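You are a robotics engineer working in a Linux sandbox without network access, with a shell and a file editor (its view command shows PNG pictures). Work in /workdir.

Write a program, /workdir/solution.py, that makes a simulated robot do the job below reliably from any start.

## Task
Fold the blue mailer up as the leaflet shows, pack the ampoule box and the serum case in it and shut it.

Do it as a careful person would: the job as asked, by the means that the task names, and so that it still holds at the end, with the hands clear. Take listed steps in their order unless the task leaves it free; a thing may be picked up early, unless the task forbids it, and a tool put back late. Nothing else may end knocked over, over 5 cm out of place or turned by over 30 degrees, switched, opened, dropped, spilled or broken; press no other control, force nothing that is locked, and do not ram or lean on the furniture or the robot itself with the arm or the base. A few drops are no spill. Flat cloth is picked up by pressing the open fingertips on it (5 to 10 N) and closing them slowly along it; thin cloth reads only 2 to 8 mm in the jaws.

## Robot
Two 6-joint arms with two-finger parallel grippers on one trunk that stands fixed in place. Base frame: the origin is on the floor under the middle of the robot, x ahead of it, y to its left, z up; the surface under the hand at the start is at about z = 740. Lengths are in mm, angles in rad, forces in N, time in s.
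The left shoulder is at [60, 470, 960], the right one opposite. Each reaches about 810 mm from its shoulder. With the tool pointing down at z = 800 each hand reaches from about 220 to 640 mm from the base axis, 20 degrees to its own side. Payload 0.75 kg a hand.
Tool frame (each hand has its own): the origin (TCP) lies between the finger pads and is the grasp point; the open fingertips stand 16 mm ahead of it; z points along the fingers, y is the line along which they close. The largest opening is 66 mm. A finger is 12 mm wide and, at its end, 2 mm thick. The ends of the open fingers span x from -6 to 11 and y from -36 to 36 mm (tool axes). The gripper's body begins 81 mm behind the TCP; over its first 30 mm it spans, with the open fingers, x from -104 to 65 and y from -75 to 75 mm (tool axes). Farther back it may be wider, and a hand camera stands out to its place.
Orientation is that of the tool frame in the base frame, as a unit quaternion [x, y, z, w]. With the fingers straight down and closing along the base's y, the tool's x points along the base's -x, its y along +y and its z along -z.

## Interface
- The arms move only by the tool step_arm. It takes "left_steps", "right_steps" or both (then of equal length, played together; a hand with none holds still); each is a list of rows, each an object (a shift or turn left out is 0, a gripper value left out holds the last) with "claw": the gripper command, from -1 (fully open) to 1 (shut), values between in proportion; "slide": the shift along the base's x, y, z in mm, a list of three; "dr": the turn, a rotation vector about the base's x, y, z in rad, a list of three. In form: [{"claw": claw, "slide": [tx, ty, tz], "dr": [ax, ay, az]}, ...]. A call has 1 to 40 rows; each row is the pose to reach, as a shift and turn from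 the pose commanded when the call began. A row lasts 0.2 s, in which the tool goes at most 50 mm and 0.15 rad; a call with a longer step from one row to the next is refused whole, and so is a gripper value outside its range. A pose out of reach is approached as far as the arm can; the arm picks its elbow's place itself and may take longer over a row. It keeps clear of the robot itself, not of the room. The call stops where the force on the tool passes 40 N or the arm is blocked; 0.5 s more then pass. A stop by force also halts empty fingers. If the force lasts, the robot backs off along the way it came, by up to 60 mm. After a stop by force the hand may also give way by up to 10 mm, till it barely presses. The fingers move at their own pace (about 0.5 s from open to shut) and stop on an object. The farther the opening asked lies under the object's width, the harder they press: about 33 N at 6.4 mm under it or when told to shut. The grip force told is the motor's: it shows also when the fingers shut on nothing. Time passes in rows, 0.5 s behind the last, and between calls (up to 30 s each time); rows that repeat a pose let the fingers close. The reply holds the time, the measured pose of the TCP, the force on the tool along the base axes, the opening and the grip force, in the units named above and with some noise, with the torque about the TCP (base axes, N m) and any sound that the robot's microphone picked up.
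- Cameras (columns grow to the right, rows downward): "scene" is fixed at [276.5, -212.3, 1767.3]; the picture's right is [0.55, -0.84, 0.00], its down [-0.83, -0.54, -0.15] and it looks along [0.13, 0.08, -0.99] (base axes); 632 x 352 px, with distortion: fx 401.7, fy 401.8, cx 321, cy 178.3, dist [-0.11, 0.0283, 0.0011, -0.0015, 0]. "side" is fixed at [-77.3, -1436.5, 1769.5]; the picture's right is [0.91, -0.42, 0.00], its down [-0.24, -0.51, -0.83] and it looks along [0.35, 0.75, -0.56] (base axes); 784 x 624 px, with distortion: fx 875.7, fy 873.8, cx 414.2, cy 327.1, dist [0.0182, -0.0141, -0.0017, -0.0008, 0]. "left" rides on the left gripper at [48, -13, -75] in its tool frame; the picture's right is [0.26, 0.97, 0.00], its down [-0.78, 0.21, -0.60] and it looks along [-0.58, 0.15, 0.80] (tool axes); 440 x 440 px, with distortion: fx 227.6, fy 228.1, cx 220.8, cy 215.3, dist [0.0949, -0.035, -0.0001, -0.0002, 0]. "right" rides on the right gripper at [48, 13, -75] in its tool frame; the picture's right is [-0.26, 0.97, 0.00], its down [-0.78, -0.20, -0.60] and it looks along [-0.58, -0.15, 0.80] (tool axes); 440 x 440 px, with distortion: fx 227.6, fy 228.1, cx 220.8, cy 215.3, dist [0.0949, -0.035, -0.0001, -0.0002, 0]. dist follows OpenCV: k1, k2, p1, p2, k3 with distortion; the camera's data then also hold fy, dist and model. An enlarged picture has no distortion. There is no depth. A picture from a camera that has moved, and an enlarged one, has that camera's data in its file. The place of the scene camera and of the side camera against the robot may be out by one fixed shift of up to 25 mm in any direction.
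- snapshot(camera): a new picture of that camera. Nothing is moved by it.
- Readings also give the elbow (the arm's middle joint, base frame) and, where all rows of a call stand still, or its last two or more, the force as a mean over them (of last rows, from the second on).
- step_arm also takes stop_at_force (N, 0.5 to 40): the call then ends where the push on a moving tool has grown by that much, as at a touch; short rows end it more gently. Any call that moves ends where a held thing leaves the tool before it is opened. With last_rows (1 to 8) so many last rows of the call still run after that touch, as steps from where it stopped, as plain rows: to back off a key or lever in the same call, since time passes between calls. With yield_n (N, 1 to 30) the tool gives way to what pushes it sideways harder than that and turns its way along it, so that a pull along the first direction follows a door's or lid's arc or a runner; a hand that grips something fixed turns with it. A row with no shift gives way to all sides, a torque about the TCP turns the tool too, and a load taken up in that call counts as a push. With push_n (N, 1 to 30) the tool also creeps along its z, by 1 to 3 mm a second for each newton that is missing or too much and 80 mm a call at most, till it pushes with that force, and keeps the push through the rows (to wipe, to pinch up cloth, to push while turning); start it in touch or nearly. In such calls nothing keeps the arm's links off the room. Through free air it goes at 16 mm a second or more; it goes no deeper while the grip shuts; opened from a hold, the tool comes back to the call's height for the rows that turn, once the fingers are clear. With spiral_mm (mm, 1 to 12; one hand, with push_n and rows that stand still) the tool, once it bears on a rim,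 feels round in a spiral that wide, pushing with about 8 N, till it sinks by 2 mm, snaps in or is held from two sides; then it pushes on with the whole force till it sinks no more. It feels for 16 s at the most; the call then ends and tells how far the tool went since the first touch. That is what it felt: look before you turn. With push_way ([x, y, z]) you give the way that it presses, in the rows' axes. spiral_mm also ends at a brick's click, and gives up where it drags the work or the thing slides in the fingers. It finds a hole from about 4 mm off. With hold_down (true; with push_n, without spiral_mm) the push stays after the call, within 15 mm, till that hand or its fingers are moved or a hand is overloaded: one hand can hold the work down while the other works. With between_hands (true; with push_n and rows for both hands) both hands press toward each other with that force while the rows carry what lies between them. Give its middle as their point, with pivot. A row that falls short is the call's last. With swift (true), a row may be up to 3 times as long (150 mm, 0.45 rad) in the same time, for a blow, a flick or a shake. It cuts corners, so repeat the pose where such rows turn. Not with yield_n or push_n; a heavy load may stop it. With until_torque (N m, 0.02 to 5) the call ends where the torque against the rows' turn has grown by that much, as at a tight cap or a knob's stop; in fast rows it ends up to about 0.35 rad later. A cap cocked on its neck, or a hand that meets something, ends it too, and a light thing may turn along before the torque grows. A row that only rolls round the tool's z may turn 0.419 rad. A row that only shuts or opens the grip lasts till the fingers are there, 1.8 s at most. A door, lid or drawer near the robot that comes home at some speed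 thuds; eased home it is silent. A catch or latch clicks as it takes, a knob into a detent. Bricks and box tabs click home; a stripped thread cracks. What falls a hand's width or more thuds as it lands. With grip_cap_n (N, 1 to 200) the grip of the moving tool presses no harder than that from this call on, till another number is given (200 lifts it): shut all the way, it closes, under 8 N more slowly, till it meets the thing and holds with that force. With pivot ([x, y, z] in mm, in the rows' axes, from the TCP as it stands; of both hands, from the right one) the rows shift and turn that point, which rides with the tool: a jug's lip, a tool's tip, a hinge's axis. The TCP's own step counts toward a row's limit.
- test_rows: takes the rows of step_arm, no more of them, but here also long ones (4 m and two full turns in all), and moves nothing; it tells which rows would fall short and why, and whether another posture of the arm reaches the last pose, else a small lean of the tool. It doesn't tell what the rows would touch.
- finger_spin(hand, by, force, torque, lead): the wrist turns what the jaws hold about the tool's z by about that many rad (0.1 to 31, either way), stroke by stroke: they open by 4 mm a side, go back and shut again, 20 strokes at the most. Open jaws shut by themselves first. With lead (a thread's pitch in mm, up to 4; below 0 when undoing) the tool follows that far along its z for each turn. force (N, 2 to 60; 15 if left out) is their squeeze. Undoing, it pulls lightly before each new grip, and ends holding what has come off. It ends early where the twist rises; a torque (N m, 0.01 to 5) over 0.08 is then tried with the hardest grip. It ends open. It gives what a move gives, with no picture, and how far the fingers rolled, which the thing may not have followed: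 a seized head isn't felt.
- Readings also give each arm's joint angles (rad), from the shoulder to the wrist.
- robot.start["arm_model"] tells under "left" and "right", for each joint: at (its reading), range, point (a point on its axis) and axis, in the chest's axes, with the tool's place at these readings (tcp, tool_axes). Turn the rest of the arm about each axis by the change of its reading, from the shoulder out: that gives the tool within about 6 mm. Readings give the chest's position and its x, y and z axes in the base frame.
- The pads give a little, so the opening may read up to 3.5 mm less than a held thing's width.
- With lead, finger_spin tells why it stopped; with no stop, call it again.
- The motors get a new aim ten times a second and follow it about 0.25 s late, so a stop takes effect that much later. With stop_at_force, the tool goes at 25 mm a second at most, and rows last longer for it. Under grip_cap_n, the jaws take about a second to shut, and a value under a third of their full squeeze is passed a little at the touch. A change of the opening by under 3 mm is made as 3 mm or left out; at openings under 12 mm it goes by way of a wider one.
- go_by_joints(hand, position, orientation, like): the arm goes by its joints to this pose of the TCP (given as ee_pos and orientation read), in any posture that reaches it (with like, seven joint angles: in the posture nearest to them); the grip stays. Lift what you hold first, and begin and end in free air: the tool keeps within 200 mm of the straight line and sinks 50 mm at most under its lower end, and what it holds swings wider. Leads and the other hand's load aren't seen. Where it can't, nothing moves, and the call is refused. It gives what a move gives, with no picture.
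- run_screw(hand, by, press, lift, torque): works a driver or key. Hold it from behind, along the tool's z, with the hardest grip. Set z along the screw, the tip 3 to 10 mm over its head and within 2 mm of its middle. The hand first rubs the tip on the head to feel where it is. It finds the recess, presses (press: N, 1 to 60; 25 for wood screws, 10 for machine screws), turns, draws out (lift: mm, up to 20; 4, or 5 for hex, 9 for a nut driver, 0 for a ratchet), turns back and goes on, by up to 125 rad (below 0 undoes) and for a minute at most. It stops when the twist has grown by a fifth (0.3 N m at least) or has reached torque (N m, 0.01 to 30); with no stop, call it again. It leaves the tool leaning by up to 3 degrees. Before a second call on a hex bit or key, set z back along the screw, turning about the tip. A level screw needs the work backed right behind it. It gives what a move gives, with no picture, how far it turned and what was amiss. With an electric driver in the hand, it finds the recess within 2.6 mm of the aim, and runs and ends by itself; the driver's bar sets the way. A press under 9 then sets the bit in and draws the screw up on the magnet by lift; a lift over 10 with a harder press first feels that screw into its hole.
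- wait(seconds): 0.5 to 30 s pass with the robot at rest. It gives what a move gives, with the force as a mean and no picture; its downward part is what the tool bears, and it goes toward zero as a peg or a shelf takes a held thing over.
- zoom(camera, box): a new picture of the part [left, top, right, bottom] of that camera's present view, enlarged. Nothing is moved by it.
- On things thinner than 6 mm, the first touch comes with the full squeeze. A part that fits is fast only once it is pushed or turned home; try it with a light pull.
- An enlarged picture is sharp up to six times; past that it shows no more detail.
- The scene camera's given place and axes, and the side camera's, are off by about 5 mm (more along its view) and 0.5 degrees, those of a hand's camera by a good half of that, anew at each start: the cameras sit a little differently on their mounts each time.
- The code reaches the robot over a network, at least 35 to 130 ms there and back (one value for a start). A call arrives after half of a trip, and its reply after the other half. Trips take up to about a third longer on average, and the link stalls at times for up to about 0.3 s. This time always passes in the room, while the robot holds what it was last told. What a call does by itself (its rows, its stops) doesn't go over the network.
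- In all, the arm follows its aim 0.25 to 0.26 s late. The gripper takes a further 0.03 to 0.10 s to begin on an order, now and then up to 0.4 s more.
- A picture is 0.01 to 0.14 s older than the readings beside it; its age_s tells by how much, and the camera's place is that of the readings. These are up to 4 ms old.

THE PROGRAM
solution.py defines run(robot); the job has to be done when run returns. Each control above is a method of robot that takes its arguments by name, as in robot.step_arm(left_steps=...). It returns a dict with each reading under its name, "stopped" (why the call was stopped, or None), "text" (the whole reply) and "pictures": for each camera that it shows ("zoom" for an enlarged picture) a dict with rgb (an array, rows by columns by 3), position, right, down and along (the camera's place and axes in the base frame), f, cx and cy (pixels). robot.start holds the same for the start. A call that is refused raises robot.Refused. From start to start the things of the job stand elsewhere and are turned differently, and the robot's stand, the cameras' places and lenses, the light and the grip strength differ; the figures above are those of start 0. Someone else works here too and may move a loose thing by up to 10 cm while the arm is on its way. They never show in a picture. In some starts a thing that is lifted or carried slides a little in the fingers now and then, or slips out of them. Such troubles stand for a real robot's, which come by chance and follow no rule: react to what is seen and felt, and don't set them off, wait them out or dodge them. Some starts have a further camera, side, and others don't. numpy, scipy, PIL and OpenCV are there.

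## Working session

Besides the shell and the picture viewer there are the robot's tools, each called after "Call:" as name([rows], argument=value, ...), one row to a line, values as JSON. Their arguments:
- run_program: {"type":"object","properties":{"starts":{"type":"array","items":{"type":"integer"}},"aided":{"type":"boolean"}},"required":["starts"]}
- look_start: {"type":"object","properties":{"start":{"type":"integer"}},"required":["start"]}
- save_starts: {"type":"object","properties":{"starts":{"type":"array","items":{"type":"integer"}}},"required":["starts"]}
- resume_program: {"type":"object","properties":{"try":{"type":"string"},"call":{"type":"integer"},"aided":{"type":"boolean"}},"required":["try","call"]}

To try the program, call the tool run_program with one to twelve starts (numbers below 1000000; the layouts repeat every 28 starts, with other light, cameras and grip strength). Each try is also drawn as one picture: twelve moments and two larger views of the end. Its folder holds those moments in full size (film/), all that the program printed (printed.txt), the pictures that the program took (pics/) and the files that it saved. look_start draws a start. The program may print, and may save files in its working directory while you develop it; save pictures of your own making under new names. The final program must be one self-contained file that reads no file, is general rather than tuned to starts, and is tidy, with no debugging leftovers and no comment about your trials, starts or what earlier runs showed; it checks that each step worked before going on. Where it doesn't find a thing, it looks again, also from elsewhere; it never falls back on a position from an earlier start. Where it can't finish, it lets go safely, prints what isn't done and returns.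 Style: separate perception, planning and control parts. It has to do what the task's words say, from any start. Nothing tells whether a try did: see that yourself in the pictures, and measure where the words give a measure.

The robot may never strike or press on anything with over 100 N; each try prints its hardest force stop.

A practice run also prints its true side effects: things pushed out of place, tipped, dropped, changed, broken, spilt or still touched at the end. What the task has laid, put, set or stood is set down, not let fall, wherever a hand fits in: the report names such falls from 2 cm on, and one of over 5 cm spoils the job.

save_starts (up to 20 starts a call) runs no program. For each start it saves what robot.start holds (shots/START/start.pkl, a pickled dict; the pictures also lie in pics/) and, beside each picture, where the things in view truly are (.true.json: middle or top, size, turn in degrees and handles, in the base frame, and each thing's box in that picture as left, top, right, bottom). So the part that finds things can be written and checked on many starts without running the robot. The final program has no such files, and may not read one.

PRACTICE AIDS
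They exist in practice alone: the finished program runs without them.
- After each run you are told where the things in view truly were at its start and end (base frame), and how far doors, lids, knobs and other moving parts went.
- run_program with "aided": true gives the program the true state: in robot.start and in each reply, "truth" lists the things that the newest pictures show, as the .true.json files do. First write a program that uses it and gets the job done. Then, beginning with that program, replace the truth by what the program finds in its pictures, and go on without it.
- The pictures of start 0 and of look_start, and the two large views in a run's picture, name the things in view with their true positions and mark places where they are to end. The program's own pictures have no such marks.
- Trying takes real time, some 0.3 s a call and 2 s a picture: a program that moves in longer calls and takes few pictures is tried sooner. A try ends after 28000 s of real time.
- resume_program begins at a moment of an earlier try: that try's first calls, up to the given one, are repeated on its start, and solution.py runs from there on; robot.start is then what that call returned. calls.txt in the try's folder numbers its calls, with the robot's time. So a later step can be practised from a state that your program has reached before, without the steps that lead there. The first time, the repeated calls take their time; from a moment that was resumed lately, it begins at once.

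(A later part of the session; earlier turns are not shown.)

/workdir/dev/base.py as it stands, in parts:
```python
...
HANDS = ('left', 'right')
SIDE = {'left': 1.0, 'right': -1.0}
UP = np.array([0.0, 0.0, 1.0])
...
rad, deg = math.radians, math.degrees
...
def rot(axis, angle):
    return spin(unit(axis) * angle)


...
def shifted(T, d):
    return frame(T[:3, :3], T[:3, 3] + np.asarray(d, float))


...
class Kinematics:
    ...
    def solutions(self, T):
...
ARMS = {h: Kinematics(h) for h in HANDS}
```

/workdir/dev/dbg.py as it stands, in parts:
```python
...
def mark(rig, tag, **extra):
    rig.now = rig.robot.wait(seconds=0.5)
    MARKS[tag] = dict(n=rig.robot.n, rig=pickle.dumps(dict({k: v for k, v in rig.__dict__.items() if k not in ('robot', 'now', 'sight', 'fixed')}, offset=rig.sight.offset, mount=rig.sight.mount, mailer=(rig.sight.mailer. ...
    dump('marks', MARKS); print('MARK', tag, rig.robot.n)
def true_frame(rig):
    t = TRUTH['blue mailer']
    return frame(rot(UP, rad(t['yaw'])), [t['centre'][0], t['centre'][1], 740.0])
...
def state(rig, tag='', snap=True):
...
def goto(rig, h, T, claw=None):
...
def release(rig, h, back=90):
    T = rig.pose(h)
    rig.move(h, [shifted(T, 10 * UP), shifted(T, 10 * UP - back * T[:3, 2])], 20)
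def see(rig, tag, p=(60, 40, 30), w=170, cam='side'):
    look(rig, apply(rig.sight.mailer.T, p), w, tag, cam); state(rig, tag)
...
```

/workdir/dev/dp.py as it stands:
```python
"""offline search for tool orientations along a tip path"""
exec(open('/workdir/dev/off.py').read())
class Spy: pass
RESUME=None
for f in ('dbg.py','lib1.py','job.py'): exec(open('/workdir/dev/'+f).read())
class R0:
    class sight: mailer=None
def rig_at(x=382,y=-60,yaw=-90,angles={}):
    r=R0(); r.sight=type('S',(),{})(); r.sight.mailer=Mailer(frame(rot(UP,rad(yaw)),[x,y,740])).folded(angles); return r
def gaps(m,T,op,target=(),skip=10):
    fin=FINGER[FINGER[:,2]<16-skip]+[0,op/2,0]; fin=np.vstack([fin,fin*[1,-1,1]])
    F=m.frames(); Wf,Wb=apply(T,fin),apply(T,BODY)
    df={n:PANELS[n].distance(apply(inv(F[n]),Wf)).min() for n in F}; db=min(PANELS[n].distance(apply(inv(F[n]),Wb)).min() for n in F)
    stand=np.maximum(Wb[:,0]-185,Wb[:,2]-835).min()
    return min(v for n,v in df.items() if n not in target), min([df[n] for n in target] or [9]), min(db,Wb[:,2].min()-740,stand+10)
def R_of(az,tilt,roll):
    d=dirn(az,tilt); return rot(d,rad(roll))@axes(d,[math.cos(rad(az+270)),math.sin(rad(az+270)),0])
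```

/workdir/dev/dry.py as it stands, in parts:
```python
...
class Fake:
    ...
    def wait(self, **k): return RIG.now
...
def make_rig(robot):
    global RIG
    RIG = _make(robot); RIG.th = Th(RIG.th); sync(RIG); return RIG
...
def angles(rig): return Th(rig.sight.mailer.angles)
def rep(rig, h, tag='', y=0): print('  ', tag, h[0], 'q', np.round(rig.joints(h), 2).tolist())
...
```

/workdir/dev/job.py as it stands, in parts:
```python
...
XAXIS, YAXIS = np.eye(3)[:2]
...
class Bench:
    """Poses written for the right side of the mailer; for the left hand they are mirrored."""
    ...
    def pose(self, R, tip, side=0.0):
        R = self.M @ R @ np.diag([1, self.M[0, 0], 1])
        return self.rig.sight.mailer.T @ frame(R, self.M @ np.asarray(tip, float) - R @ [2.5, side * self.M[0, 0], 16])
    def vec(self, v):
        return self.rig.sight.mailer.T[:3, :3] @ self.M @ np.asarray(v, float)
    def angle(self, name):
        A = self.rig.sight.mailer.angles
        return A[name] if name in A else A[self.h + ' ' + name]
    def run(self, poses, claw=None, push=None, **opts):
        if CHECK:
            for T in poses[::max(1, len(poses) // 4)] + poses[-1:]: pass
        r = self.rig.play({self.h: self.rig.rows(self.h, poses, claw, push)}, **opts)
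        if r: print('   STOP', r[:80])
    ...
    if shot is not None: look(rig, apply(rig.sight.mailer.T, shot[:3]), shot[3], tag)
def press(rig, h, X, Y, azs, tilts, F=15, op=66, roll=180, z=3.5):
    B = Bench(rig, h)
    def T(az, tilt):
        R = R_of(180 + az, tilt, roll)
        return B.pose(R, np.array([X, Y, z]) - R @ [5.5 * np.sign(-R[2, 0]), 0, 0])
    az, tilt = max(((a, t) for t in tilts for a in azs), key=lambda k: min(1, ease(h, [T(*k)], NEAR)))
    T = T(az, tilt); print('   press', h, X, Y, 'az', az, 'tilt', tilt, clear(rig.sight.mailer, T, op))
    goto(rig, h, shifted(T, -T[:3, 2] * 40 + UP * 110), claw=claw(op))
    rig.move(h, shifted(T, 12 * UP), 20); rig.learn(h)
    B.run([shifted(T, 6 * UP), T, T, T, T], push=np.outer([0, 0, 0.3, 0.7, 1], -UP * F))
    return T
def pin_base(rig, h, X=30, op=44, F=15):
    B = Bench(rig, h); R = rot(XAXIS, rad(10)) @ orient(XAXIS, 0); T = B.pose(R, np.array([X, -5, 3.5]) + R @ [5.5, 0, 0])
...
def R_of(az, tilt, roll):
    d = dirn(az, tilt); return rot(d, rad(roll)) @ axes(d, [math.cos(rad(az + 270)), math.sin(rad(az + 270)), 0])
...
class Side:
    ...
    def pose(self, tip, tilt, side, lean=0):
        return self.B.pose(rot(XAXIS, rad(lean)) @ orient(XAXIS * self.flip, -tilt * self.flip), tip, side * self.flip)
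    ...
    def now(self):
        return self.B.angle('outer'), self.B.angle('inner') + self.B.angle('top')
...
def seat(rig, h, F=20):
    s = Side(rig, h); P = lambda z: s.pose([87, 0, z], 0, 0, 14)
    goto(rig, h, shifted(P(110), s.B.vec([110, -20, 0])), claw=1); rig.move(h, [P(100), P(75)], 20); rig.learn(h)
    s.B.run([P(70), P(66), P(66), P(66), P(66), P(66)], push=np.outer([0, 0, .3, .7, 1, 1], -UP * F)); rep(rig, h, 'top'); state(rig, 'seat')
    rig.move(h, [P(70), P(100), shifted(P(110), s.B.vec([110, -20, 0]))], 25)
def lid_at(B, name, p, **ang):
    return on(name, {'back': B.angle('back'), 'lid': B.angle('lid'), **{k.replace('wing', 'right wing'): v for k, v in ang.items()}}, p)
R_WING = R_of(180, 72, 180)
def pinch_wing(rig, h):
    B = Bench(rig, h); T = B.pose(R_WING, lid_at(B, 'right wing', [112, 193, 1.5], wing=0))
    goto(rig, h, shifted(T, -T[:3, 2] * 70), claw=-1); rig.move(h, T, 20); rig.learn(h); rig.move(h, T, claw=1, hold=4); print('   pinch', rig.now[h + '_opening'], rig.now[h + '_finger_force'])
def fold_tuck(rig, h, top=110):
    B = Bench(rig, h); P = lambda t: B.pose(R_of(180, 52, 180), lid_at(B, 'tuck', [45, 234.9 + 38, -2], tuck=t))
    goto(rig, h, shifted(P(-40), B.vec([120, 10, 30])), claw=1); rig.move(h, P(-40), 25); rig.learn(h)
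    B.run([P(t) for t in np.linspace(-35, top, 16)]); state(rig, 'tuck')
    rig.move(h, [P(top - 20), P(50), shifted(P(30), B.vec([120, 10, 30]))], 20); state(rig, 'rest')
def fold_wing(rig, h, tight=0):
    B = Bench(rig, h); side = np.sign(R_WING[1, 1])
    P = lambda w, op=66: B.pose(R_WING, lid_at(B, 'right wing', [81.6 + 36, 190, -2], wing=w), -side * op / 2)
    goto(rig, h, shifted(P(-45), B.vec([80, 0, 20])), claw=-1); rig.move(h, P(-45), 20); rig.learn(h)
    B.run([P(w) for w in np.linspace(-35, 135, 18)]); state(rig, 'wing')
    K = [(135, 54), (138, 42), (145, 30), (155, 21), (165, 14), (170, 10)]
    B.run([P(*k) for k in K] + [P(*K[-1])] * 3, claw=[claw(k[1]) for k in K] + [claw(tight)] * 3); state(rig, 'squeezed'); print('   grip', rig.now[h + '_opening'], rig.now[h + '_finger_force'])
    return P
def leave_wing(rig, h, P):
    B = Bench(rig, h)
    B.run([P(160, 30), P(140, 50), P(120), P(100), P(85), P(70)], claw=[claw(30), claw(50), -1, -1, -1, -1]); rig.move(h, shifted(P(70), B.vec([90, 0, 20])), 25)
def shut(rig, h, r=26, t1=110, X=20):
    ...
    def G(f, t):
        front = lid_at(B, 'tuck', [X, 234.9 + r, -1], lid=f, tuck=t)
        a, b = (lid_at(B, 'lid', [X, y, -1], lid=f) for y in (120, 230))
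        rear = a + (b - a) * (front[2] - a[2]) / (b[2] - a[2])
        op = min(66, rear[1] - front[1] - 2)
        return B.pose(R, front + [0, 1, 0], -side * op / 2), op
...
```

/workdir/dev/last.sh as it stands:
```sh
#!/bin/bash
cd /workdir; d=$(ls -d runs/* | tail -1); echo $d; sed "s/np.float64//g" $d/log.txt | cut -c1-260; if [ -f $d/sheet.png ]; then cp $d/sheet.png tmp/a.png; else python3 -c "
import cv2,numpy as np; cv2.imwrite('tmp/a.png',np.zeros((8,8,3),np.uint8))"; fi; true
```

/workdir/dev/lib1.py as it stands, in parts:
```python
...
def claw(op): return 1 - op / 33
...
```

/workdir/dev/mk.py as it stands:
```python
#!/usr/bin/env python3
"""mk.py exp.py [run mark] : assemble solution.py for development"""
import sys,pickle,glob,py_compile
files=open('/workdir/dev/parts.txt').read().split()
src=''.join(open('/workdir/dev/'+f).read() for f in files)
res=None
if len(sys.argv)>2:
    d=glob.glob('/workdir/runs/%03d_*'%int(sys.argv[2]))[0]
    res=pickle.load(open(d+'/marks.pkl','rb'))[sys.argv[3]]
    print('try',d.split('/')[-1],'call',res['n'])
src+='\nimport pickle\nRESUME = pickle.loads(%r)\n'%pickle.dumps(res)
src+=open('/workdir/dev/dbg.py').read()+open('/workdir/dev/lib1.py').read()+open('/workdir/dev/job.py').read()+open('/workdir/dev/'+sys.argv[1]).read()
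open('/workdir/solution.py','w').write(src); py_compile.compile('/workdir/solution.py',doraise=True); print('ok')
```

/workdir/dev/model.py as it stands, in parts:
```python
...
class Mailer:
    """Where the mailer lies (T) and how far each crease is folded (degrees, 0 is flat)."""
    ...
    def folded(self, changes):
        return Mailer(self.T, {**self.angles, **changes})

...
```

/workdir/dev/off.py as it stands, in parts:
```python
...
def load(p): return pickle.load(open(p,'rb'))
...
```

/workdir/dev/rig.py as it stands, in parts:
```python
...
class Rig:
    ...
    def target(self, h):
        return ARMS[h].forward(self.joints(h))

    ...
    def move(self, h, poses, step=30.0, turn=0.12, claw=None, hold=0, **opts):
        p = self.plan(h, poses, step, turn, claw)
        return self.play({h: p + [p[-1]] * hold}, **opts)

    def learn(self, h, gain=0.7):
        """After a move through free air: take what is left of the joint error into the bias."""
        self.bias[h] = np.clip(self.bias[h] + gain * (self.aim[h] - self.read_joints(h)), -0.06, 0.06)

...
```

Call:
resume_program(try="049_start1", call=621, aided=true)

```text
start 1: the program ran to its end; ended at 871 s after 94 calls; force stops 0; side effects: trial box left roll is still touched; picture: runs/050_start1/film.png
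truly, at the start (base frame, mm): blue mailer middle [380.0, -159.0, 741.0], turned -94.0 degrees; ampoule box middle [359.0, 198.0, 749.0], turned 43.0 degrees; blue mailer inside top [384.0, -160.0, 743.0], turned -94.0 degrees; serum case middle [412.0, -496.0, 749.0], turned 93.0 degrees; blue mailer left inner wall middle [392.0, 31.0, 741.0], turned to 0.0 degrees (shut 90.0, open 0.0); blue mailer left wall top middle [390.0, -2.0, 741.0], turned to 0.0 degrees (shut 90.0, open 0.0); blue mailer left outer wall middle [388.0, -36.0, 741.0], turned to -0.0 degrees (shut 90.0, open 0.0); blue mailer left front ear middle [299.0, -38.0, 741.0], turned to -0.0 degrees (shut 90.0, open 0.0); blue mailer right inner wall middle [367.0, -350.0, 741.0], turned to 0.0 degrees (shut 90.0, open 0.0); blue mailer right wall top middle [369.0, -317.0, 741.0], turned to 0.0 degrees (shut 90.0, open 0.0); blue mailer left back ear middle [475.0, -49.0, 741.0], turned to 0.0 degrees (shut 90.0, open 0.0); blue mailer right outer wall middle [372.0, -283.0, 741.0], turned to -0.0 degrees (shut 90.0, open 0.0); blue mailer right back ear middle [460.0, -281.0, 741.0], turned to 0.0 degrees (shut 90.0, open 0.0); blue mailer right front ear middle [284.0, -269.0, 741.0], turned to -0.0 degrees (shut 90.0, open 0.0); blue mailer front wall middle [291.0, -154.0, 741.0], turned to 0.0 degrees (shut 90.0, open 0.0); blue mailer back wall middle [469.0, -165.0, 741.0], turned to -0.0 degrees (shut 90.0, open 0.0)
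truly, at the end (base frame, mm): blue mailer middle [319.0, -57.0, 741.0], turned -90.0 degrees; ampoule box middle [324.0, -20.0, 752.0], turned 178.0 degrees; blue mailer inside top [323.0, -57.0, 743.0], turned -90.0 degrees; serum case middle [329.0, -93.0, 752.0], turned -177.0 degrees; blue mailer left wall top middle [319.0, 33.0, 802.0], turned to 93.6 degrees (shut 90.0, open 0.0); blue mailer tuck flap middle [373.0, -57.0, 944.0], turned to 1.3 degrees (shut 90.0, open 0.0); blue mailer left outer wall middle [319.0, 36.0, 772.0], turned to 89.6 degrees (shut 90.0, open 0.0); blue mailer left inner wall middle [319.0, 29.0, 772.0], turned to 85.7 degrees (shut 90.0, open 0.0); blue mailer left back ear middle [352.0, 33.0, 770.0], turned to 89.5 degrees (shut 90.0, open 0.0); blue mailer left lid wing middle [373.0, 47.0, 861.0], turned to 6.5 degrees (shut 90.0, open 0.0); blue mailer front wall middle [260.0, -57.0, 772.0], turned to 89.5 degrees (shut 90.0, open 0.0); blue mailer lid middle [376.0, -57.0, 860.0], turned to 1.5 degrees (shut 90.0, open 0.0); blue mailer back wall middle [378.0, -57.0, 772.0], turned to 90.4 degrees (shut 90.0, open 0.0); blue mailer right lid wing middle [371.0, -161.0, 861.0], turned to 14.0 degrees (shut 90.0, open 0.0); blue mailer right wall top middle [319.0, -147.0, 803.0], turned to 84.5 degrees (shut 90.0, open 0.0); blue mailer right inner wall middle [319.0, -144.0, 773.0], turned to 94.8 degrees (shut 90.0, open 0.0)
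truly, parts that move: blue mailer left inner wall turns from 90 (shut) to 0 (open) degrees: 0 at the start, 0 to 109 on the way, 85.7 at the end; blue mailer left wall top turns from 90 (shut) to 0 (open) degrees: 0 at the start, 0 to 99.1 on the way, 93.6 at the end; blue mailer left outer wall turns from 90 (shut) to 0 (open) degrees: -0 at the start, -0 to 90.4 on the way, 89.6 at the end; blue mailer left front ear turns from 90 (shut) to 0 (open) degrees: -0 at the start, -0 to 119.2 on the way, 89.5 at the end; blue mailer right inner wall turns from 90 (shut) to 0 (open) degrees: 0 at the start, 0 to 99.4 on the way, 94.8 at the end; blue mailer right wall top turns from 90 (shut) to 0 (open) degrees: 0 at the start, 0 to 84.6 on the way, 84.5 at the end; blue mailer left back ear turns from 90 (shut) to 0 (open) degrees: 0 at the start, 0 to 109.6 on the way, 89.5 at the end; blue mailer right outer wall turns from 90 (shut) to 0 (open) degrees: -0 at the start, -0 to 90.3 on the way, 89.6 at the end
EXC e 638, in call
    r = getattr(self._r, name)(**k)
           ~~~~~~~~~~~~^^
Refused: 1.042711447141867 is not a number from -1 to 1
```

```bash
cd /workdir; dev/last.sh
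```

```text
runs/050_start1
[] t=772 ([372.0, -54.0, 741.0], -90.0, 0) BW=89 FW=89 LWT=82 RBE=90 RIW=98 RLW=13 ROW=90 RWT=81
  top l tip [-89.5  -1.3  61.8] aim [-99.1 -10.2  37.2] F [ 7.9  6.4 20.7] q -0.24 1.00 -1.98 op 0.0  
[seat] t=785 ([372.0, -54.0, 743.0], -90.0, 1) BW=89 FW=89 LBE=90 LIW=86 LOW=90 LWT=95 RFE=90 RIW=98 RLW=13 ROW=90 RWT=81
  top r tip [86.3 -0.5 66.4] aim [ 97.6 -10.3  45. ] F [-5.1  4.7 26.7] q -0.27 0.76 -2.04 op 0.0  
[seat] t=793 ([372.0, -51.0, 742.0], -90.0, 0) BW=89 FW=89 LFE=90 LIW=86 LOW=90 LWT=94 RBE=90 RFE=90 RIW=95 RLW=13 ROW=90 RWT=84
   pinch 2.0 23.0
[pinched] t=804 ([373.0, -51.0, 741.0], -90.0, 0) BW=89 FW=89 LFE=90 LIW=86 LOW=90 LWT=94 RBE=90 RFE=90 RIW=95 RLW=13 ROW=90 RWT=85
MARK pinched 651
[tuck] t=816 ([351.0, -27.0, 741.0], -111.0, 0) BW=90 LIW=86 LLW=19 LOW=90 LWT=94 L=1 RBE=90 RIW=95 RLW=13 ROW=90 RWT=85 TF=2
[rest] t=819 ([361.0, -39.0, 742.0], -102.0, 0) BW=90 FW=90 LFE=90 LIW=86 LLW=11 LOW=90 LWT=94 RBE=90 RIW=95 RLW=13 RWT=84 TF=2
[wing] t=828 ([357.0, -34.0, 742.0], -106.0, 0) BW=90 LFE=90 LIW=86 LLW=15 LOW=90 LWT=94 RBE=90 RIW=95 RLW=14 ROW=90 RWT=84 TF=1
[squeezed] t=831 ([360.0, -38.0, 742.0], -103.0, 0) BW=90 LIW=86 LLW=12 LOW=90 LWT=94 RBE=90 RIW=95 RLW=14 ROW=90 RWT=84 TF=1
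   grip 0.0 17.7
[right wing] t=831 ([361.0, -38.0, 742.0], -103.0, 0) BW=90 LBE=90 LIW=86 LLW=12 LOW=90 LWT=94 RBE=90 RIW=95 RLW=14 RWT=84 TF=1
[wing] t=842 ([329.0, -54.0, 741.0], -86.0, 0) BW=90 LBE=90 LIW=86 LLW=6 LOW=90 LWT=94 L=2 RBE=90 RIW=95 RLW=14 ROW=90 RWT=84 TF=1
[squeezed] t=845 ([329.0, -58.0, 742.0], -87.0, 0) BW=90 LBE=90 LIW=86 LLW=6 LOW=90 LWT=94 L=1 RIW=95 RLW=14 ROW=90 RWT=84 TF=1
   grip 0.0 17.4
[left wing] t=845 ([329.0, -58.0, 742.0], -87.0, 0) BW=90 LIW=86 LLW=6 LOW=90 LWT=94 L=1 RFE=90 RIW=95 RLW=14 ROW=90 RWT=84 TF=1
[rest] t=853 ([319.0, -57.0, 741.0], -90.0, 0) LBE=90 LIW=86 LLW=6 LOW=90 LWT=94 L=2 RFE=90 RIW=95 RLW=14 ROW=90 RWT=84 TF=1
   press left 92 -25 az -10 tilt 45 
MARK wings 712
Traceback (most recent call last):
  File "solution.py", line 683, in run
    main(Spy(robot))
    ~~~~^^^^^^^^^^^^
  File "solution.py", line 1157, in main
    shut(rig, 'right')
    ~~~~^^^^^^^^^^^^^^
  File "solution.py", line 1138, in shut
    g = [G(*k) for k in dense(keys, 3)]; B.run([k[0] for k in g], claw=[claw(k[1]) for k in g]); see(rig, 'lid %d op %d' % (keys[-1][0], g[-1][1]), (0, 0, 80), 130)
                                         ~~~~~^^^^^^^^^^^^^^^^^^^^^^^^^^^^^^^^^^^^^^^^^^^^^^^^^
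  File "solution.py", line 913, in run
    r = self.rig.play({self.h: self.rig.rows(self.h, poses, claw, push)}, **opts)
  File "solution.py", line 577, in play
    self.now = self.robot.step_arm(**args, **opts)
               ~~~~~~~~~~~~~~~~~~~^^^^^^^^^^^^^^^^
  File "solution.py", line 638, in call
    r = getattr(self._r, name)(**k)
Refused: 1.042711447141867 is not a number from -1 to 1
```

View /workdir/tmp/a.png

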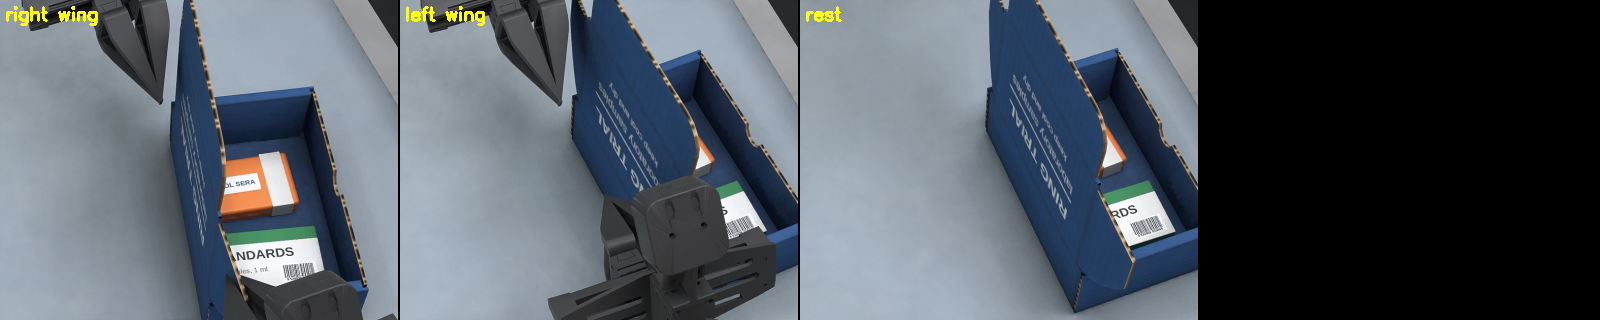

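```bash
cd /workdir; ls runs/049_start1 | head -20; grep -il "click" runs/04[6-9]*/*.txt runs/050*/*.txt; sed -n '555,575p' runs/049_start1/calls.txt | cut -c1-150; python3 - <<'E'
import pickle,json
d=json.load(open('/workdir/shots/1/pics/000_scene.true.json'))
for t in (d if isinstance(d,list) else d['things']):
    if 'lid' in t['name'] or 'tuck' in t['name'] or t['name'] in('blue mailer','blue mailer inside','serum case'): print(t)
E
```

```text
calls.txt
film
film.png
log.txt
marks.pkl
pics
printed.txt
sheet.png
solution.py
runs/048_start1/log.txt
555 658.0 s snapshot
556 658.1 s snapshot
557 658.2 s snapshot
558 660.0 s step_arm
559 665.6 s step_arm
560 667.6 s step_arm
561 669.2 s step_arm
562 669.3 s snapshot
563 669.4 s snapshot
564 669.5 s snapshot
565 669.6 s snapshot
566 671.6 s step_arm
567 676.1 s step_arm
568 678.1 s step_arm
569 681.5 s step_arm
570 681.5 s snapshot
571 681.6 s snapshot
572 681.7 s snapshot
573 681.8 s snapshot
574 681.9 s zoom
575 683.1 s wait
{'name': 'blue mailer', 'centre': [380.0, -159.0, 741.0], 'size': [186.0, 118.0, 3.0], 'yaw': -94.0, 'tilt': 0, 'foot_top_z': [740.0, 743.0], 'box': [306, 165, 372, 230]}
{'name': 'blue mailer inside', 'top': [384.0, -160.0, 743.0], 'size': [142.0, 91.0], 'yaw': -94.0}
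{'name': 'serum case', 'centre': [412.0, -496.0, 749.0], 'size': [91.0, 51.0, 18.0], 'yaw': 93.0, 'tilt': 0, 'foot_top_z': [740.0, 758.0], 'box': [409, 247, 443, 280]}
```

```bash
cd /workdir/dev
python3 - <<'E'
s=open('job.py').read()
i=s.index("def pinch_wing"); j=s.index("def fold_wing")
s=s[:i]+'''def fold_tuck(rig, h, top=112):
    B = Bench(rig, h); lean = B.angle('back') + B.angle('lid') - 90
    P = lambda t, out=0: B.pose(rot(XAXIS, rad(t + lean)) @ R_of(180, 88, 0), lid_at(B, 'tuck', [58 + out, 234.9 + 30, 1.5], tuck=t))
    goto(rig, h, P(0, 110), claw=claw(36)); rig.move(h, P(0, 25), 25); rig.learn(h); rig.move(h, P(0), 10); rig.move(h, P(0), claw=1, hold=3); print('   pinch', rig.now[h + '_opening'], rig.now[h + '_finger_force'])
    B.run([P(t) for t in np.linspace(5, 55, 8)]); state(rig, 'tuck')
    B.run([P(t) for t in np.linspace(60, top, 8)]); see(rig, 'tuck', (0, 40, 150), 130)
    B.run([P(t) for t in np.linspace(top, top * 0.55, 8)]); rig.move(h, rig.target(h), claw=claw(30), hold=2); rig.move(h, P(top * 0.55, 100), 20); state(rig, 'rest')
def brace(rig, h, F=15):
    return press(rig, h, 91, -18, (-10,), (48,), F=F, op=56, z=65)
'''+s[j:]
s=s.replace("lid_at(B, 'right wing', [81.6 + 36, 190, -2], wing=w)","lid_at(B, 'right wing', [81.6 + np.interp(w, [60, 120], [42, 36]), np.interp(w, [60, 120], [181, 188]), -2], wing=w)")
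s=s.replace("B.run([P(w) for w in np.linspace(-35, 135, 18)]); state(rig, 'wing')","B.run([P(w) for w in np.linspace(-35, 45, 9)]); state(rig, 'wing'); B.run([P(w) for w in np.linspace(55, 135, 9)]); state(rig, 'wing')")
s=s.replace("op = min(66, rear[1] - front[1] - 2)","op = np.clip(rear[1] - front[1] - 2, 20, 66) if t > 80 else 50")
open('job.py','w').write(s)
E
cat > e34.py <<'E'
def retrue(rig, **fake):
    if 'Fake' in globals(): rig.sight.mailer = rig.sight.mailer.folded({k.replace('_', ' '): v for k, v in fake.items()})
    else: state(rig); rig.sight.mailer = Mailer(true_frame(rig), {**rig.sight.mailer.angles, **angles(rig)})
def main(robot):
    rig = make_rig(robot); retrue(rig)
    brace(rig, 'right'); retrue(rig); mark(rig, 'braced')
    fold_tuck(rig, 'left'); retrue(rig, tuck=60)
    P = fold_wing(rig, 'left'); see(rig, 'left wing', (0, 40, 120), 150); leave_wing(rig, 'left', P); retrue(rig, left_wing=85)
    release(rig, 'right'); brace(rig, 'left'); retrue(rig)
    P = fold_wing(rig, 'right'); see(rig, 'right wing', (0, 40, 120), 150); rig.robot.wait(seconds=10); leave_wing(rig, 'right', P); retrue(rig, right_wing=85); mark(rig, 'wings')
    shut(rig, 'right')
E
python3 mk.py e34.py 49 packed; python3 dry.py 2>&1| grep -v ' q ' | awk '!s[$0]++'
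```

```text
try 049_start1 call 621
ok
   press right 91 -18 az -10 tilt 48 
   pinch 0 0.2
   grip 0.0 0.2
   press left 91 -18 az -10 tilt 48 
```

Call:
resume_program(try="049_start1", call=621, aided=true)

```text
start 1: the program ran to its end; ended at 892 s after 151 calls; force stops 1, the hardest at 44 N; side effects: trial box flap is still touched; trial box left roll is still touched; trial box left dust is still touched; picture: runs/051_start1/film.png
truly, at the start (base frame, mm): blue mailer middle [380.0, -159.0, 741.0], turned -94.0 degrees; ampoule box middle [359.0, 198.0, 749.0], turned 43.0 degrees; blue mailer inside top [384.0, -160.0, 743.0], turned -94.0 degrees; serum case middle [412.0, -496.0, 749.0], turned 93.0 degrees; blue mailer left inner wall middle [392.0, 31.0, 741.0], turned to 0.0 degrees (shut 90.0, open 0.0); blue mailer left wall top middle [390.0, -2.0, 741.0], turned to 0.0 degrees (shut 90.0, open 0.0); blue mailer left outer wall middle [388.0, -36.0, 741.0], turned to -0.0 degrees (shut 90.0, open 0.0); blue mailer left front ear middle [299.0, -38.0, 741.0], turned to -0.0 degrees (shut 90.0, open 0.0); blue mailer right inner wall middle [367.0, -350.0, 741.0], turned to 0.0 degrees (shut 90.0, open 0.0); blue mailer right wall top middle [369.0, -317.0, 741.0], turned to 0.0 degrees (shut 90.0, open 0.0); blue mailer left back ear middle [475.0, -49.0, 741.0], turned to 0.0 degrees (shut 90.0, open 0.0); blue mailer right outer wall middle [372.0, -283.0, 741.0], turned to -0.0 degrees (shut 90.0, open 0.0); blue mailer right back ear middle [460.0, -281.0, 741.0], turned to 0.0 degrees (shut 90.0, open 0.0); blue mailer right front ear middle [284.0, -269.0, 741.0], turned to -0.0 degrees (shut 90.0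, open 0.0); blue mailer front wall middle [291.0, -154.0, 741.0], turned to 0.0 degrees (shut 90.0, open 0.0); blue mailer back wall middle [469.0, -165.0, 741.0], turned to -0.0 degrees (shut 90.0, open 0.0)
truly, at the end (base frame, mm): blue mailer middle [341.0, -49.0, 741.0], turned -78.0 degrees; serum case middle [349.0, -78.0, 752.0], turned -168.0 degrees; blue mailer left wall top middle [323.0, 39.0, 802.0], turned to 92.0 degrees (shut 90.0, open 0.0); blue mailer tuck flap middle [293.0, -59.0, 839.0], turned to 95.3 degrees (shut 90.0, open 0.0); blue mailer lid middle [352.0, -47.0, 833.0], turned to 58.6 degrees (shut 90.0, open 0.0); blue mailer left lid wing middle [339.0, 52.0, 846.0], turned to -39.8 degrees (shut 90.0, open 0.0); blue mailer left outer wall middle [322.0, 42.0, 772.0], turned to 89.5 degrees (shut 90.0, open 0.0); blue mailer right lid wing middle [355.0, -125.0, 815.0], turned to 103.0 degrees (shut 90.0, open 0.0); blue mailer right wall top middle [359.0, -138.0, 802.0], turned to 93.4 degrees (shut 90.0, open 0.0); blue mailer front wall middle [284.0, -61.0, 772.0], turned to 91.0 degrees (shut 90.0, open 0.0); blue mailer right inner wall middle [358.0, -134.0, 772.0], turned to 85.9 degrees (shut 90.0, open 0.0); blue mailer right outer wall middle [360.0, -141.0, 772.0], turned to 89.6 degrees (shut 90.0, open 0.0); blue mailer back wall middle [399.0, -37.0, 772.0], turned to 89.2 degrees (shut 90.0, open 0.0); blue mailer right back ear middle [392.0, -131.0, 771.0], turned to 89.5 degrees (shut 90.0, open 0.0); scrap tray middle [360.0, 410.0, 755.0], turned -90.0 degrees
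truly, parts that move: blue mailer left inner wall turns from 90 (shut) to 0 (open) degrees: 0 at the start, 0 to 96.9 on the way, 87.4 at the end; blue mailer left wall top turns from 90 (shut) to 0 (open) degrees: 0 at the start, 0 to 92 on the way, 92 at the end; blue mailer left outer wall turns from 90 (shut) to 0 (open) degrees: -0 at the start, -0 to 90.4 on the way, 89.5 at the end; blue mailer left front ear turns from 90 (shut) to 0 (open) degrees: -0 at the start, -0 to 90 on the way, 89.5 at the end; blue mailer right inner wall turns from 90 (shut) to 0 (open) degrees: 0 at the start, 0 to 98.1 on the way, 85.9 at the end; blue mailer right wall top turns from 90 (shut) to 0 (open) degrees: 0 at the start, 0 to 94.9 on the way, 93.4 at the end; blue mailer left back ear turns from 90 (shut) to 0 (open) degrees: 0 at the start, 0 to 90 on the way, 89.5 at the end; blue mailer right outer wall turns from 90 (shut) to 0 (open) degrees: -0 at the start, -0 to 90.1 on the way, 89.6 at the end
```

```bash
cd /workdir; dev/last.sh | sed -E 's/ (LBE|RBE|LFE|RFE|LOW|ROW|LIW|RIW|LWT|RWT|FW)=[0-9]+//g'
```

```text
runs/051_start1
[] t=772 ([372.0, -54.0, 741.0], -90.0, 0) BW=89 RLW=13
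   press right 91 -18 az -10 tilt 48 
[] t=782 ([372.0, -54.0, 745.0], -90.0, 2) BW=89 RLW=13
MARK braced 635
   pinch 2.0 22.7
[tuck] t=794 ([371.0, -55.0, 745.0], -90.0, 2) BW=89 L=2 RLW=13 TF=51
[tuck] t=796 ([371.0, -56.0, 744.0], -90.0, 2) BW=89 LLW=-15 RLW=13 TF=112
[rest] t=802 ([370.0, -56.0, 743.0], -89.0, 1) BW=89 LLW=-3 RLW=13 TF=58
[] t=802 ([370.0, -56.0, 743.0], -89.0, 1) BW=89 LLW=-3 RLW=13 TF=58
[wing] t=814 ([367.0, -56.0, 745.0], -88.0, 2) BW=91 LLW=19 L=5 RLW=13
[wing] t=816 ([348.0, -49.0, 746.0], -77.0, 3) BW=91 LLW=7 L=3 RLW=13 TF=58
[squeezed] t=819 ([352.0, -52.0, 747.0], -80.0, 3) BW=91 LLW=14 L=2 RLW=13 TF=58
   grip 0.0 17.3
[left wing] t=819 ([352.0, -52.0, 747.0], -80.0, 3) BW=91 LLW=14 L=2 RLW=13 TF=58
[] t=823 ([344.0, -50.0, 745.0], -76.0, 2) BW=91 LLW=6 L=2 RLW=13 TF=57
   press left 91 -18 az -10 tilt 48 
[] t=833 ([342.0, -52.0, 743.0], -76.0, 1) BW=91 LLW=6 L=1 RLW=13 TF=57
[wing] t=842 ([341.0, -53.0, 745.0], -77.0, 2) BW=91 LLW=6 L=4 RLW=34
[wing] t=844 ([340.0, -52.0, 746.0], -77.0, 3) LLW=6 L=-2 RLW=119 TF=57
[squeezed] t=847 ([340.0, -53.0, 747.0], -78.0, 4) LLW=6 RLW=172 TF=57
   grip 5.5 16.1
[right wing] t=847 ([340.0, -52.0, 747.0], -78.0, 4) LLW=6 RLW=172 TF=57
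[] t=862 ([339.0, -51.0, 745.0], -78.0, 2) BW=90 LLW=6 RLW=103 TF=57
MARK wings 727
[lid 12 op 26] t=875 ([337.0, -50.0, 742.0], -79.0, 0) BW=91 LLW=6 L=12 RLW=103 TF=102
[lid 35 op 32] t=878 ([337.0, -50.0, 741.0], -79.0, 0) BW=91 LLW=-16 L=30 RLW=103 TF=99
[lid 55 op 47] t=881 ([337.0, -50.0, 741.0], -79.0, 0) BW=91 LLW=-39 L=52 RLW=103 TF=102
[lid 66 op 66] t=883 ([337.0, -50.0, 741.0], -79.0, 0) BW=90 LLW=-44 L=63 RLW=103 TF=98
[down] t=887 ([337.0, -50.0, 741.0], -79.0, 0) BW=87 LLW=-44 L=66 RLW=103 TF=97
   STOPPED call 761 stopped in row 3 (right hand): the force on the tool passed its limit at 44 N (the readings are from after the stop); the commanded pose is now the measured one [-0.9, 1.4, 2.9] [-1.1, -1.1, 7.0]
   STOP stopped in row 3 (right hand): the force on the tool passed its limit at 44 N (t
[pressed] t=889 ([338.0, -50.0, 741.0], -79.0, 0) BW=88 LLW=-43 L=65 RLW=103 TF=99
[free] t=892 ([341.0, -49.0, 741.0], -78.0, 0) BW=89 LLW=-40 L=59 RLW=103 TF=95
```

View /workdir/tmp/a.png

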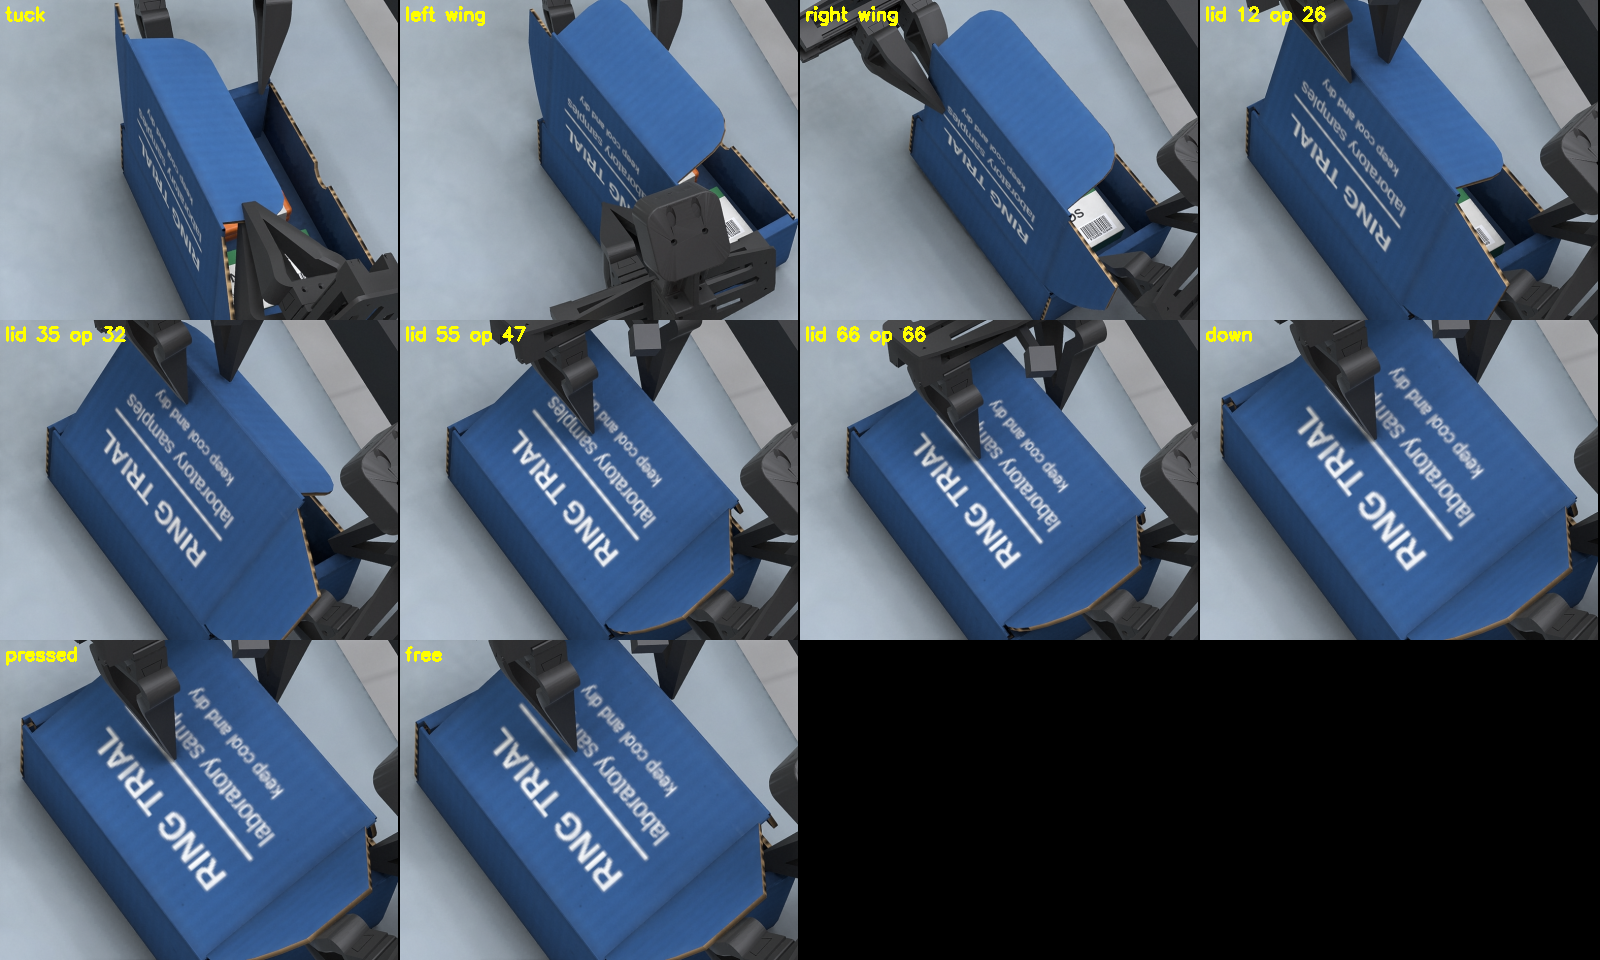

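```bash
cd /workdir/dev
python3 - <<'E'
s=open('job.py').read()
s=s.replace("op=66, roll=180, z=3.5):","op=66, roll=180, z=3.5, inward=0.0):").replace("""    B.run([shifted(T, 6 * UP), T, T, T, T], push=np.outer([0, 0, 0.3, 0.7, 1], -UP * F))
    return T
def pin_base""","""    B.run([shifted(T, 6 * UP), T, T, T, T], push=np.outer([0, 0, 0.3, 0.7, 1], B.vec([-inward * F, 0, -F])))
    return T
def pin_base""")
s=s.replace("def brace(rig, h, F=15):\n    return press(rig, h, 91, -18, (-10,), (48,), F=F, op=56, z=65)","def brace(rig, h, F=17):\n    return press(rig, h, 90, -18, (-4,), (48,), F=F, op=56, z=65, inward=0.33)")
s=s.replace("def fold_wing(rig, h, tight=0):","""def break_wing(rig, h):
    B = Bench(rig, h); R = R_of(142, 75, 180); side = np.sign(R[1, 1])
    P = lambda op, d=(0, 0, 0): B.pose(R, lid_at(B, 'right wing', [85, 190, 3.5], wing=0) + d, -side * op / 2)
    goto(rig, h, P(66, (90, -22, 10)), claw=-1); rig.move(h, [P(66, (50, -18, 0)), P(66, (0, -5, 0))], 20); rig.learn(h)
    O = [66, 50, 35, 25, 18, 12, 7, 3, 3]
    B.run([P(o) for o in O], claw=[claw(o) for o in O]); see(rig, 'broken', (-SIDE[h] * 80, 40, 120), 130)
    B.run([P(o) for o in (20, 40, 66)], claw=[claw(o) for o in (20, 40, 66)]); rig.move(h, [P(66, (0, -8, 0)), P(66, (80, -30, 10))], 20); state(rig, 'rest')
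def fold_wing(rig, h, tight=0):""")
s=s.replace("t1=110","t1=116")
open('job.py','w').write(s)
E
cat > e34.py <<'E'
def retrue(rig, **fake):
    if 'Fake' in globals(): rig.sight.mailer = rig.sight.mailer.folded({k.replace('_', ' '): v for k, v in fake.items()})
    else: state(rig); rig.sight.mailer = Mailer(true_frame(rig), {**rig.sight.mailer.angles, **angles(rig)})
def main(robot):
    rig = make_rig(robot); retrue(rig)
    brace(rig, 'right'); retrue(rig); rep(rig, 'right'); mark(rig, 'braced')
    fold_tuck(rig, 'left'); retrue(rig, tuck=60); break_wing(rig, 'left'); retrue(rig)
    P = fold_wing(rig, 'left'); see(rig, 'left wing', (0, 40, 120), 150); leave_wing(rig, 'left', P); retrue(rig, left_wing=85)
    release(rig, 'right'); brace(rig, 'left'); retrue(rig); rep(rig, 'left')
    P = fold_wing(rig, 'right'); see(rig, 'right wing', (0, 40, 120), 150); leave_wing(rig, 'right', P); retrue(rig, right_wing=85); mark(rig, 'wings')
    shut(rig, 'right')
    release(rig, 'left'); rig.robot.wait(seconds=20); see(rig, 'end', (0, 0, 60), 110)
E
python3 mk.py e34.py 49 packed; python3 dry.py 2>&1| grep -v ' q ' | awk '!s[$0]++'
```

```text
try 049_start1 call 621
ok
   press right 90 -18 az -4 tilt 48 body:RW 12
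   pinch 0 0.2
   !! ['left'] line [1159, 1121, 743] ['limit 0.08']
   !! ['left'] line [1159, 1121, 590] ['limit 0.03']
Traceback (most recent call last):
  File "/workdir/dev/dry.py", line 42, in <module>
    main(Fake())
    ~~~~^^^^^^^^
  File "<string>", line 1159, in main
  File "<string>", line 1123, in break_wing
  File "<string>", line 913, in run
  File "<string>", line 559, in rows
Unreachable: left hand
```

```bash
cd /workdir/dev; sed -i 's/R = R_of(142, 75, 180)/R = R_of(142, 82, 0)/' job.py; python3 mk.py e34.py 49 packed; python3 dry.py 2>&1| grep -v ' q ' | awk '!s[$0]++'
```

```text
try 049_start1 call 621
ok
   press right 90 -18 az -4 tilt 48 body:RW 12
   pinch 0 0.2
   !! ['left'] line [1159, 1121, 590] ['limit 0.09']
Traceback (most recent call last):
  File "/workdir/dev/dry.py", line 42, in <module>
    main(Fake())
    ~~~~^^^^^^^^
  File "<string>", line 1159, in main
  File "<string>", line 1123, in break_wing
  File "<string>", line 913, in run
  File "<string>", line 559, in rows
Unreachable: left hand
```

```bash
cd /workdir/dev; cat > t8.py <<'E'
exec(open('/workdir/dev/dp.py').read())
rig=rig_at(x=375,y=-56,angles={'back':90})
for az in (140,150,180):
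 for tilt in (35,50,65,80,95):
  out=[]
  for h in HANDS:
    B=Bench(rig,h); R=R_of(az,tilt,0)
    T=B.pose(R,lid_at(B,'right wing',[85,190,3.5],wing=0)); q=[s for s in ARMS[h].solutions(T) if s[4]>0]
    out.append(np.round(q[0],2).tolist() if q else None)
  print(az,tilt,*out)
E
python3 t8.py
```

```text
140 35 [0.87, 0.48, 1.62, 0.0, 0.43, 3.13] [0.67, 0.27, 1.97, 0.37, 0.32, 2.63]
140 50 [0.87, 0.44, 1.84, 2.94, 0.01, 0.2] [0.65, 0.26, 2.16, 2.25, 0.22, 0.73]
140 65 [0.87, 0.49, 1.98, 3.13, 0.46, 0.01] [0.63, 0.34, 2.29, 2.77, 0.64, 0.2]
140 80 [0.87, 0.61, 2.03, 3.14, 0.9, 0.0] [0.61, 0.5, 2.33, 2.86, 1.1, 0.09]
140 95 [0.87, 0.78, 1.99, 3.14, 1.29, 0.0] [0.61, 0.71, 2.28, 2.88, 1.51, 0.04]
150 35 [0.82, 0.49, 1.6, 0.29, 0.47, 2.7] [0.62, 0.29, 1.94, 0.63, 0.42, 2.2]
150 50 [0.8, 0.45, 1.82, 1.52, 0.19, 1.46] [0.57, 0.28, 2.12, 1.77, 0.37, 1.03]
150 65 [0.78, 0.5, 1.96, 2.62, 0.5, 0.35] [0.53, 0.36, 2.24, 2.36, 0.7, 0.41]
150 80 [0.77, 0.62, 2.01, 2.79, 0.91, 0.17] [0.5, 0.52, 2.28, 2.53, 1.11, 0.2]
150 95 [0.77, 0.79, 1.97, 2.85, 1.29, 0.11] [0.5, 0.72, 2.23, 2.59, 1.49, 0.1]
180 35 [0.7, 0.59, 1.42, 0.65, 0.82, 1.9] [0.5, 0.4, 1.75, 0.76, 0.82, 1.59]
180 50 [0.64, 0.58, 1.59, 1.15, 0.74, 1.4] [0.41, 0.43, 1.86, 1.19, 0.86, 1.15]
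180 65 [0.58, 0.63, 1.69, 1.61, 0.86, 0.94] [0.34, 0.52, 1.92, 1.52, 1.03, 0.79]
180 80 [0.55, 0.74, 1.72, 1.9, 1.09, 0.65] [0.3, 0.65, 1.93, 1.74, 1.26, 0.56]
180 95 [0.55, 0.89, 1.67, 2.09, 1.36, 0.5] [0.3, 0.82, 1.88, 1.88, 1.52, 0.43]
```

```bash
cd /workdir/dev; sed -i 's/R = R_of(142, 82, 0)/R = R_of(142, 28, 180)/' job.py; sed -i "s/; break_wing(rig, 'left'); retrue(rig)//" e34.py; python3 mk.py e34.py 49 packed; python3 dry.py 2>&1| grep -v ' q ' | awk '!s[$0]++'
```

```text
try 049_start1 call 621
ok
   press right 90 -18 az -4 tilt 48 body:RW 12
   pinch 0 0.2
   grip 0.0 0.2
   press left 90 -18 az -4 tilt 48 
```

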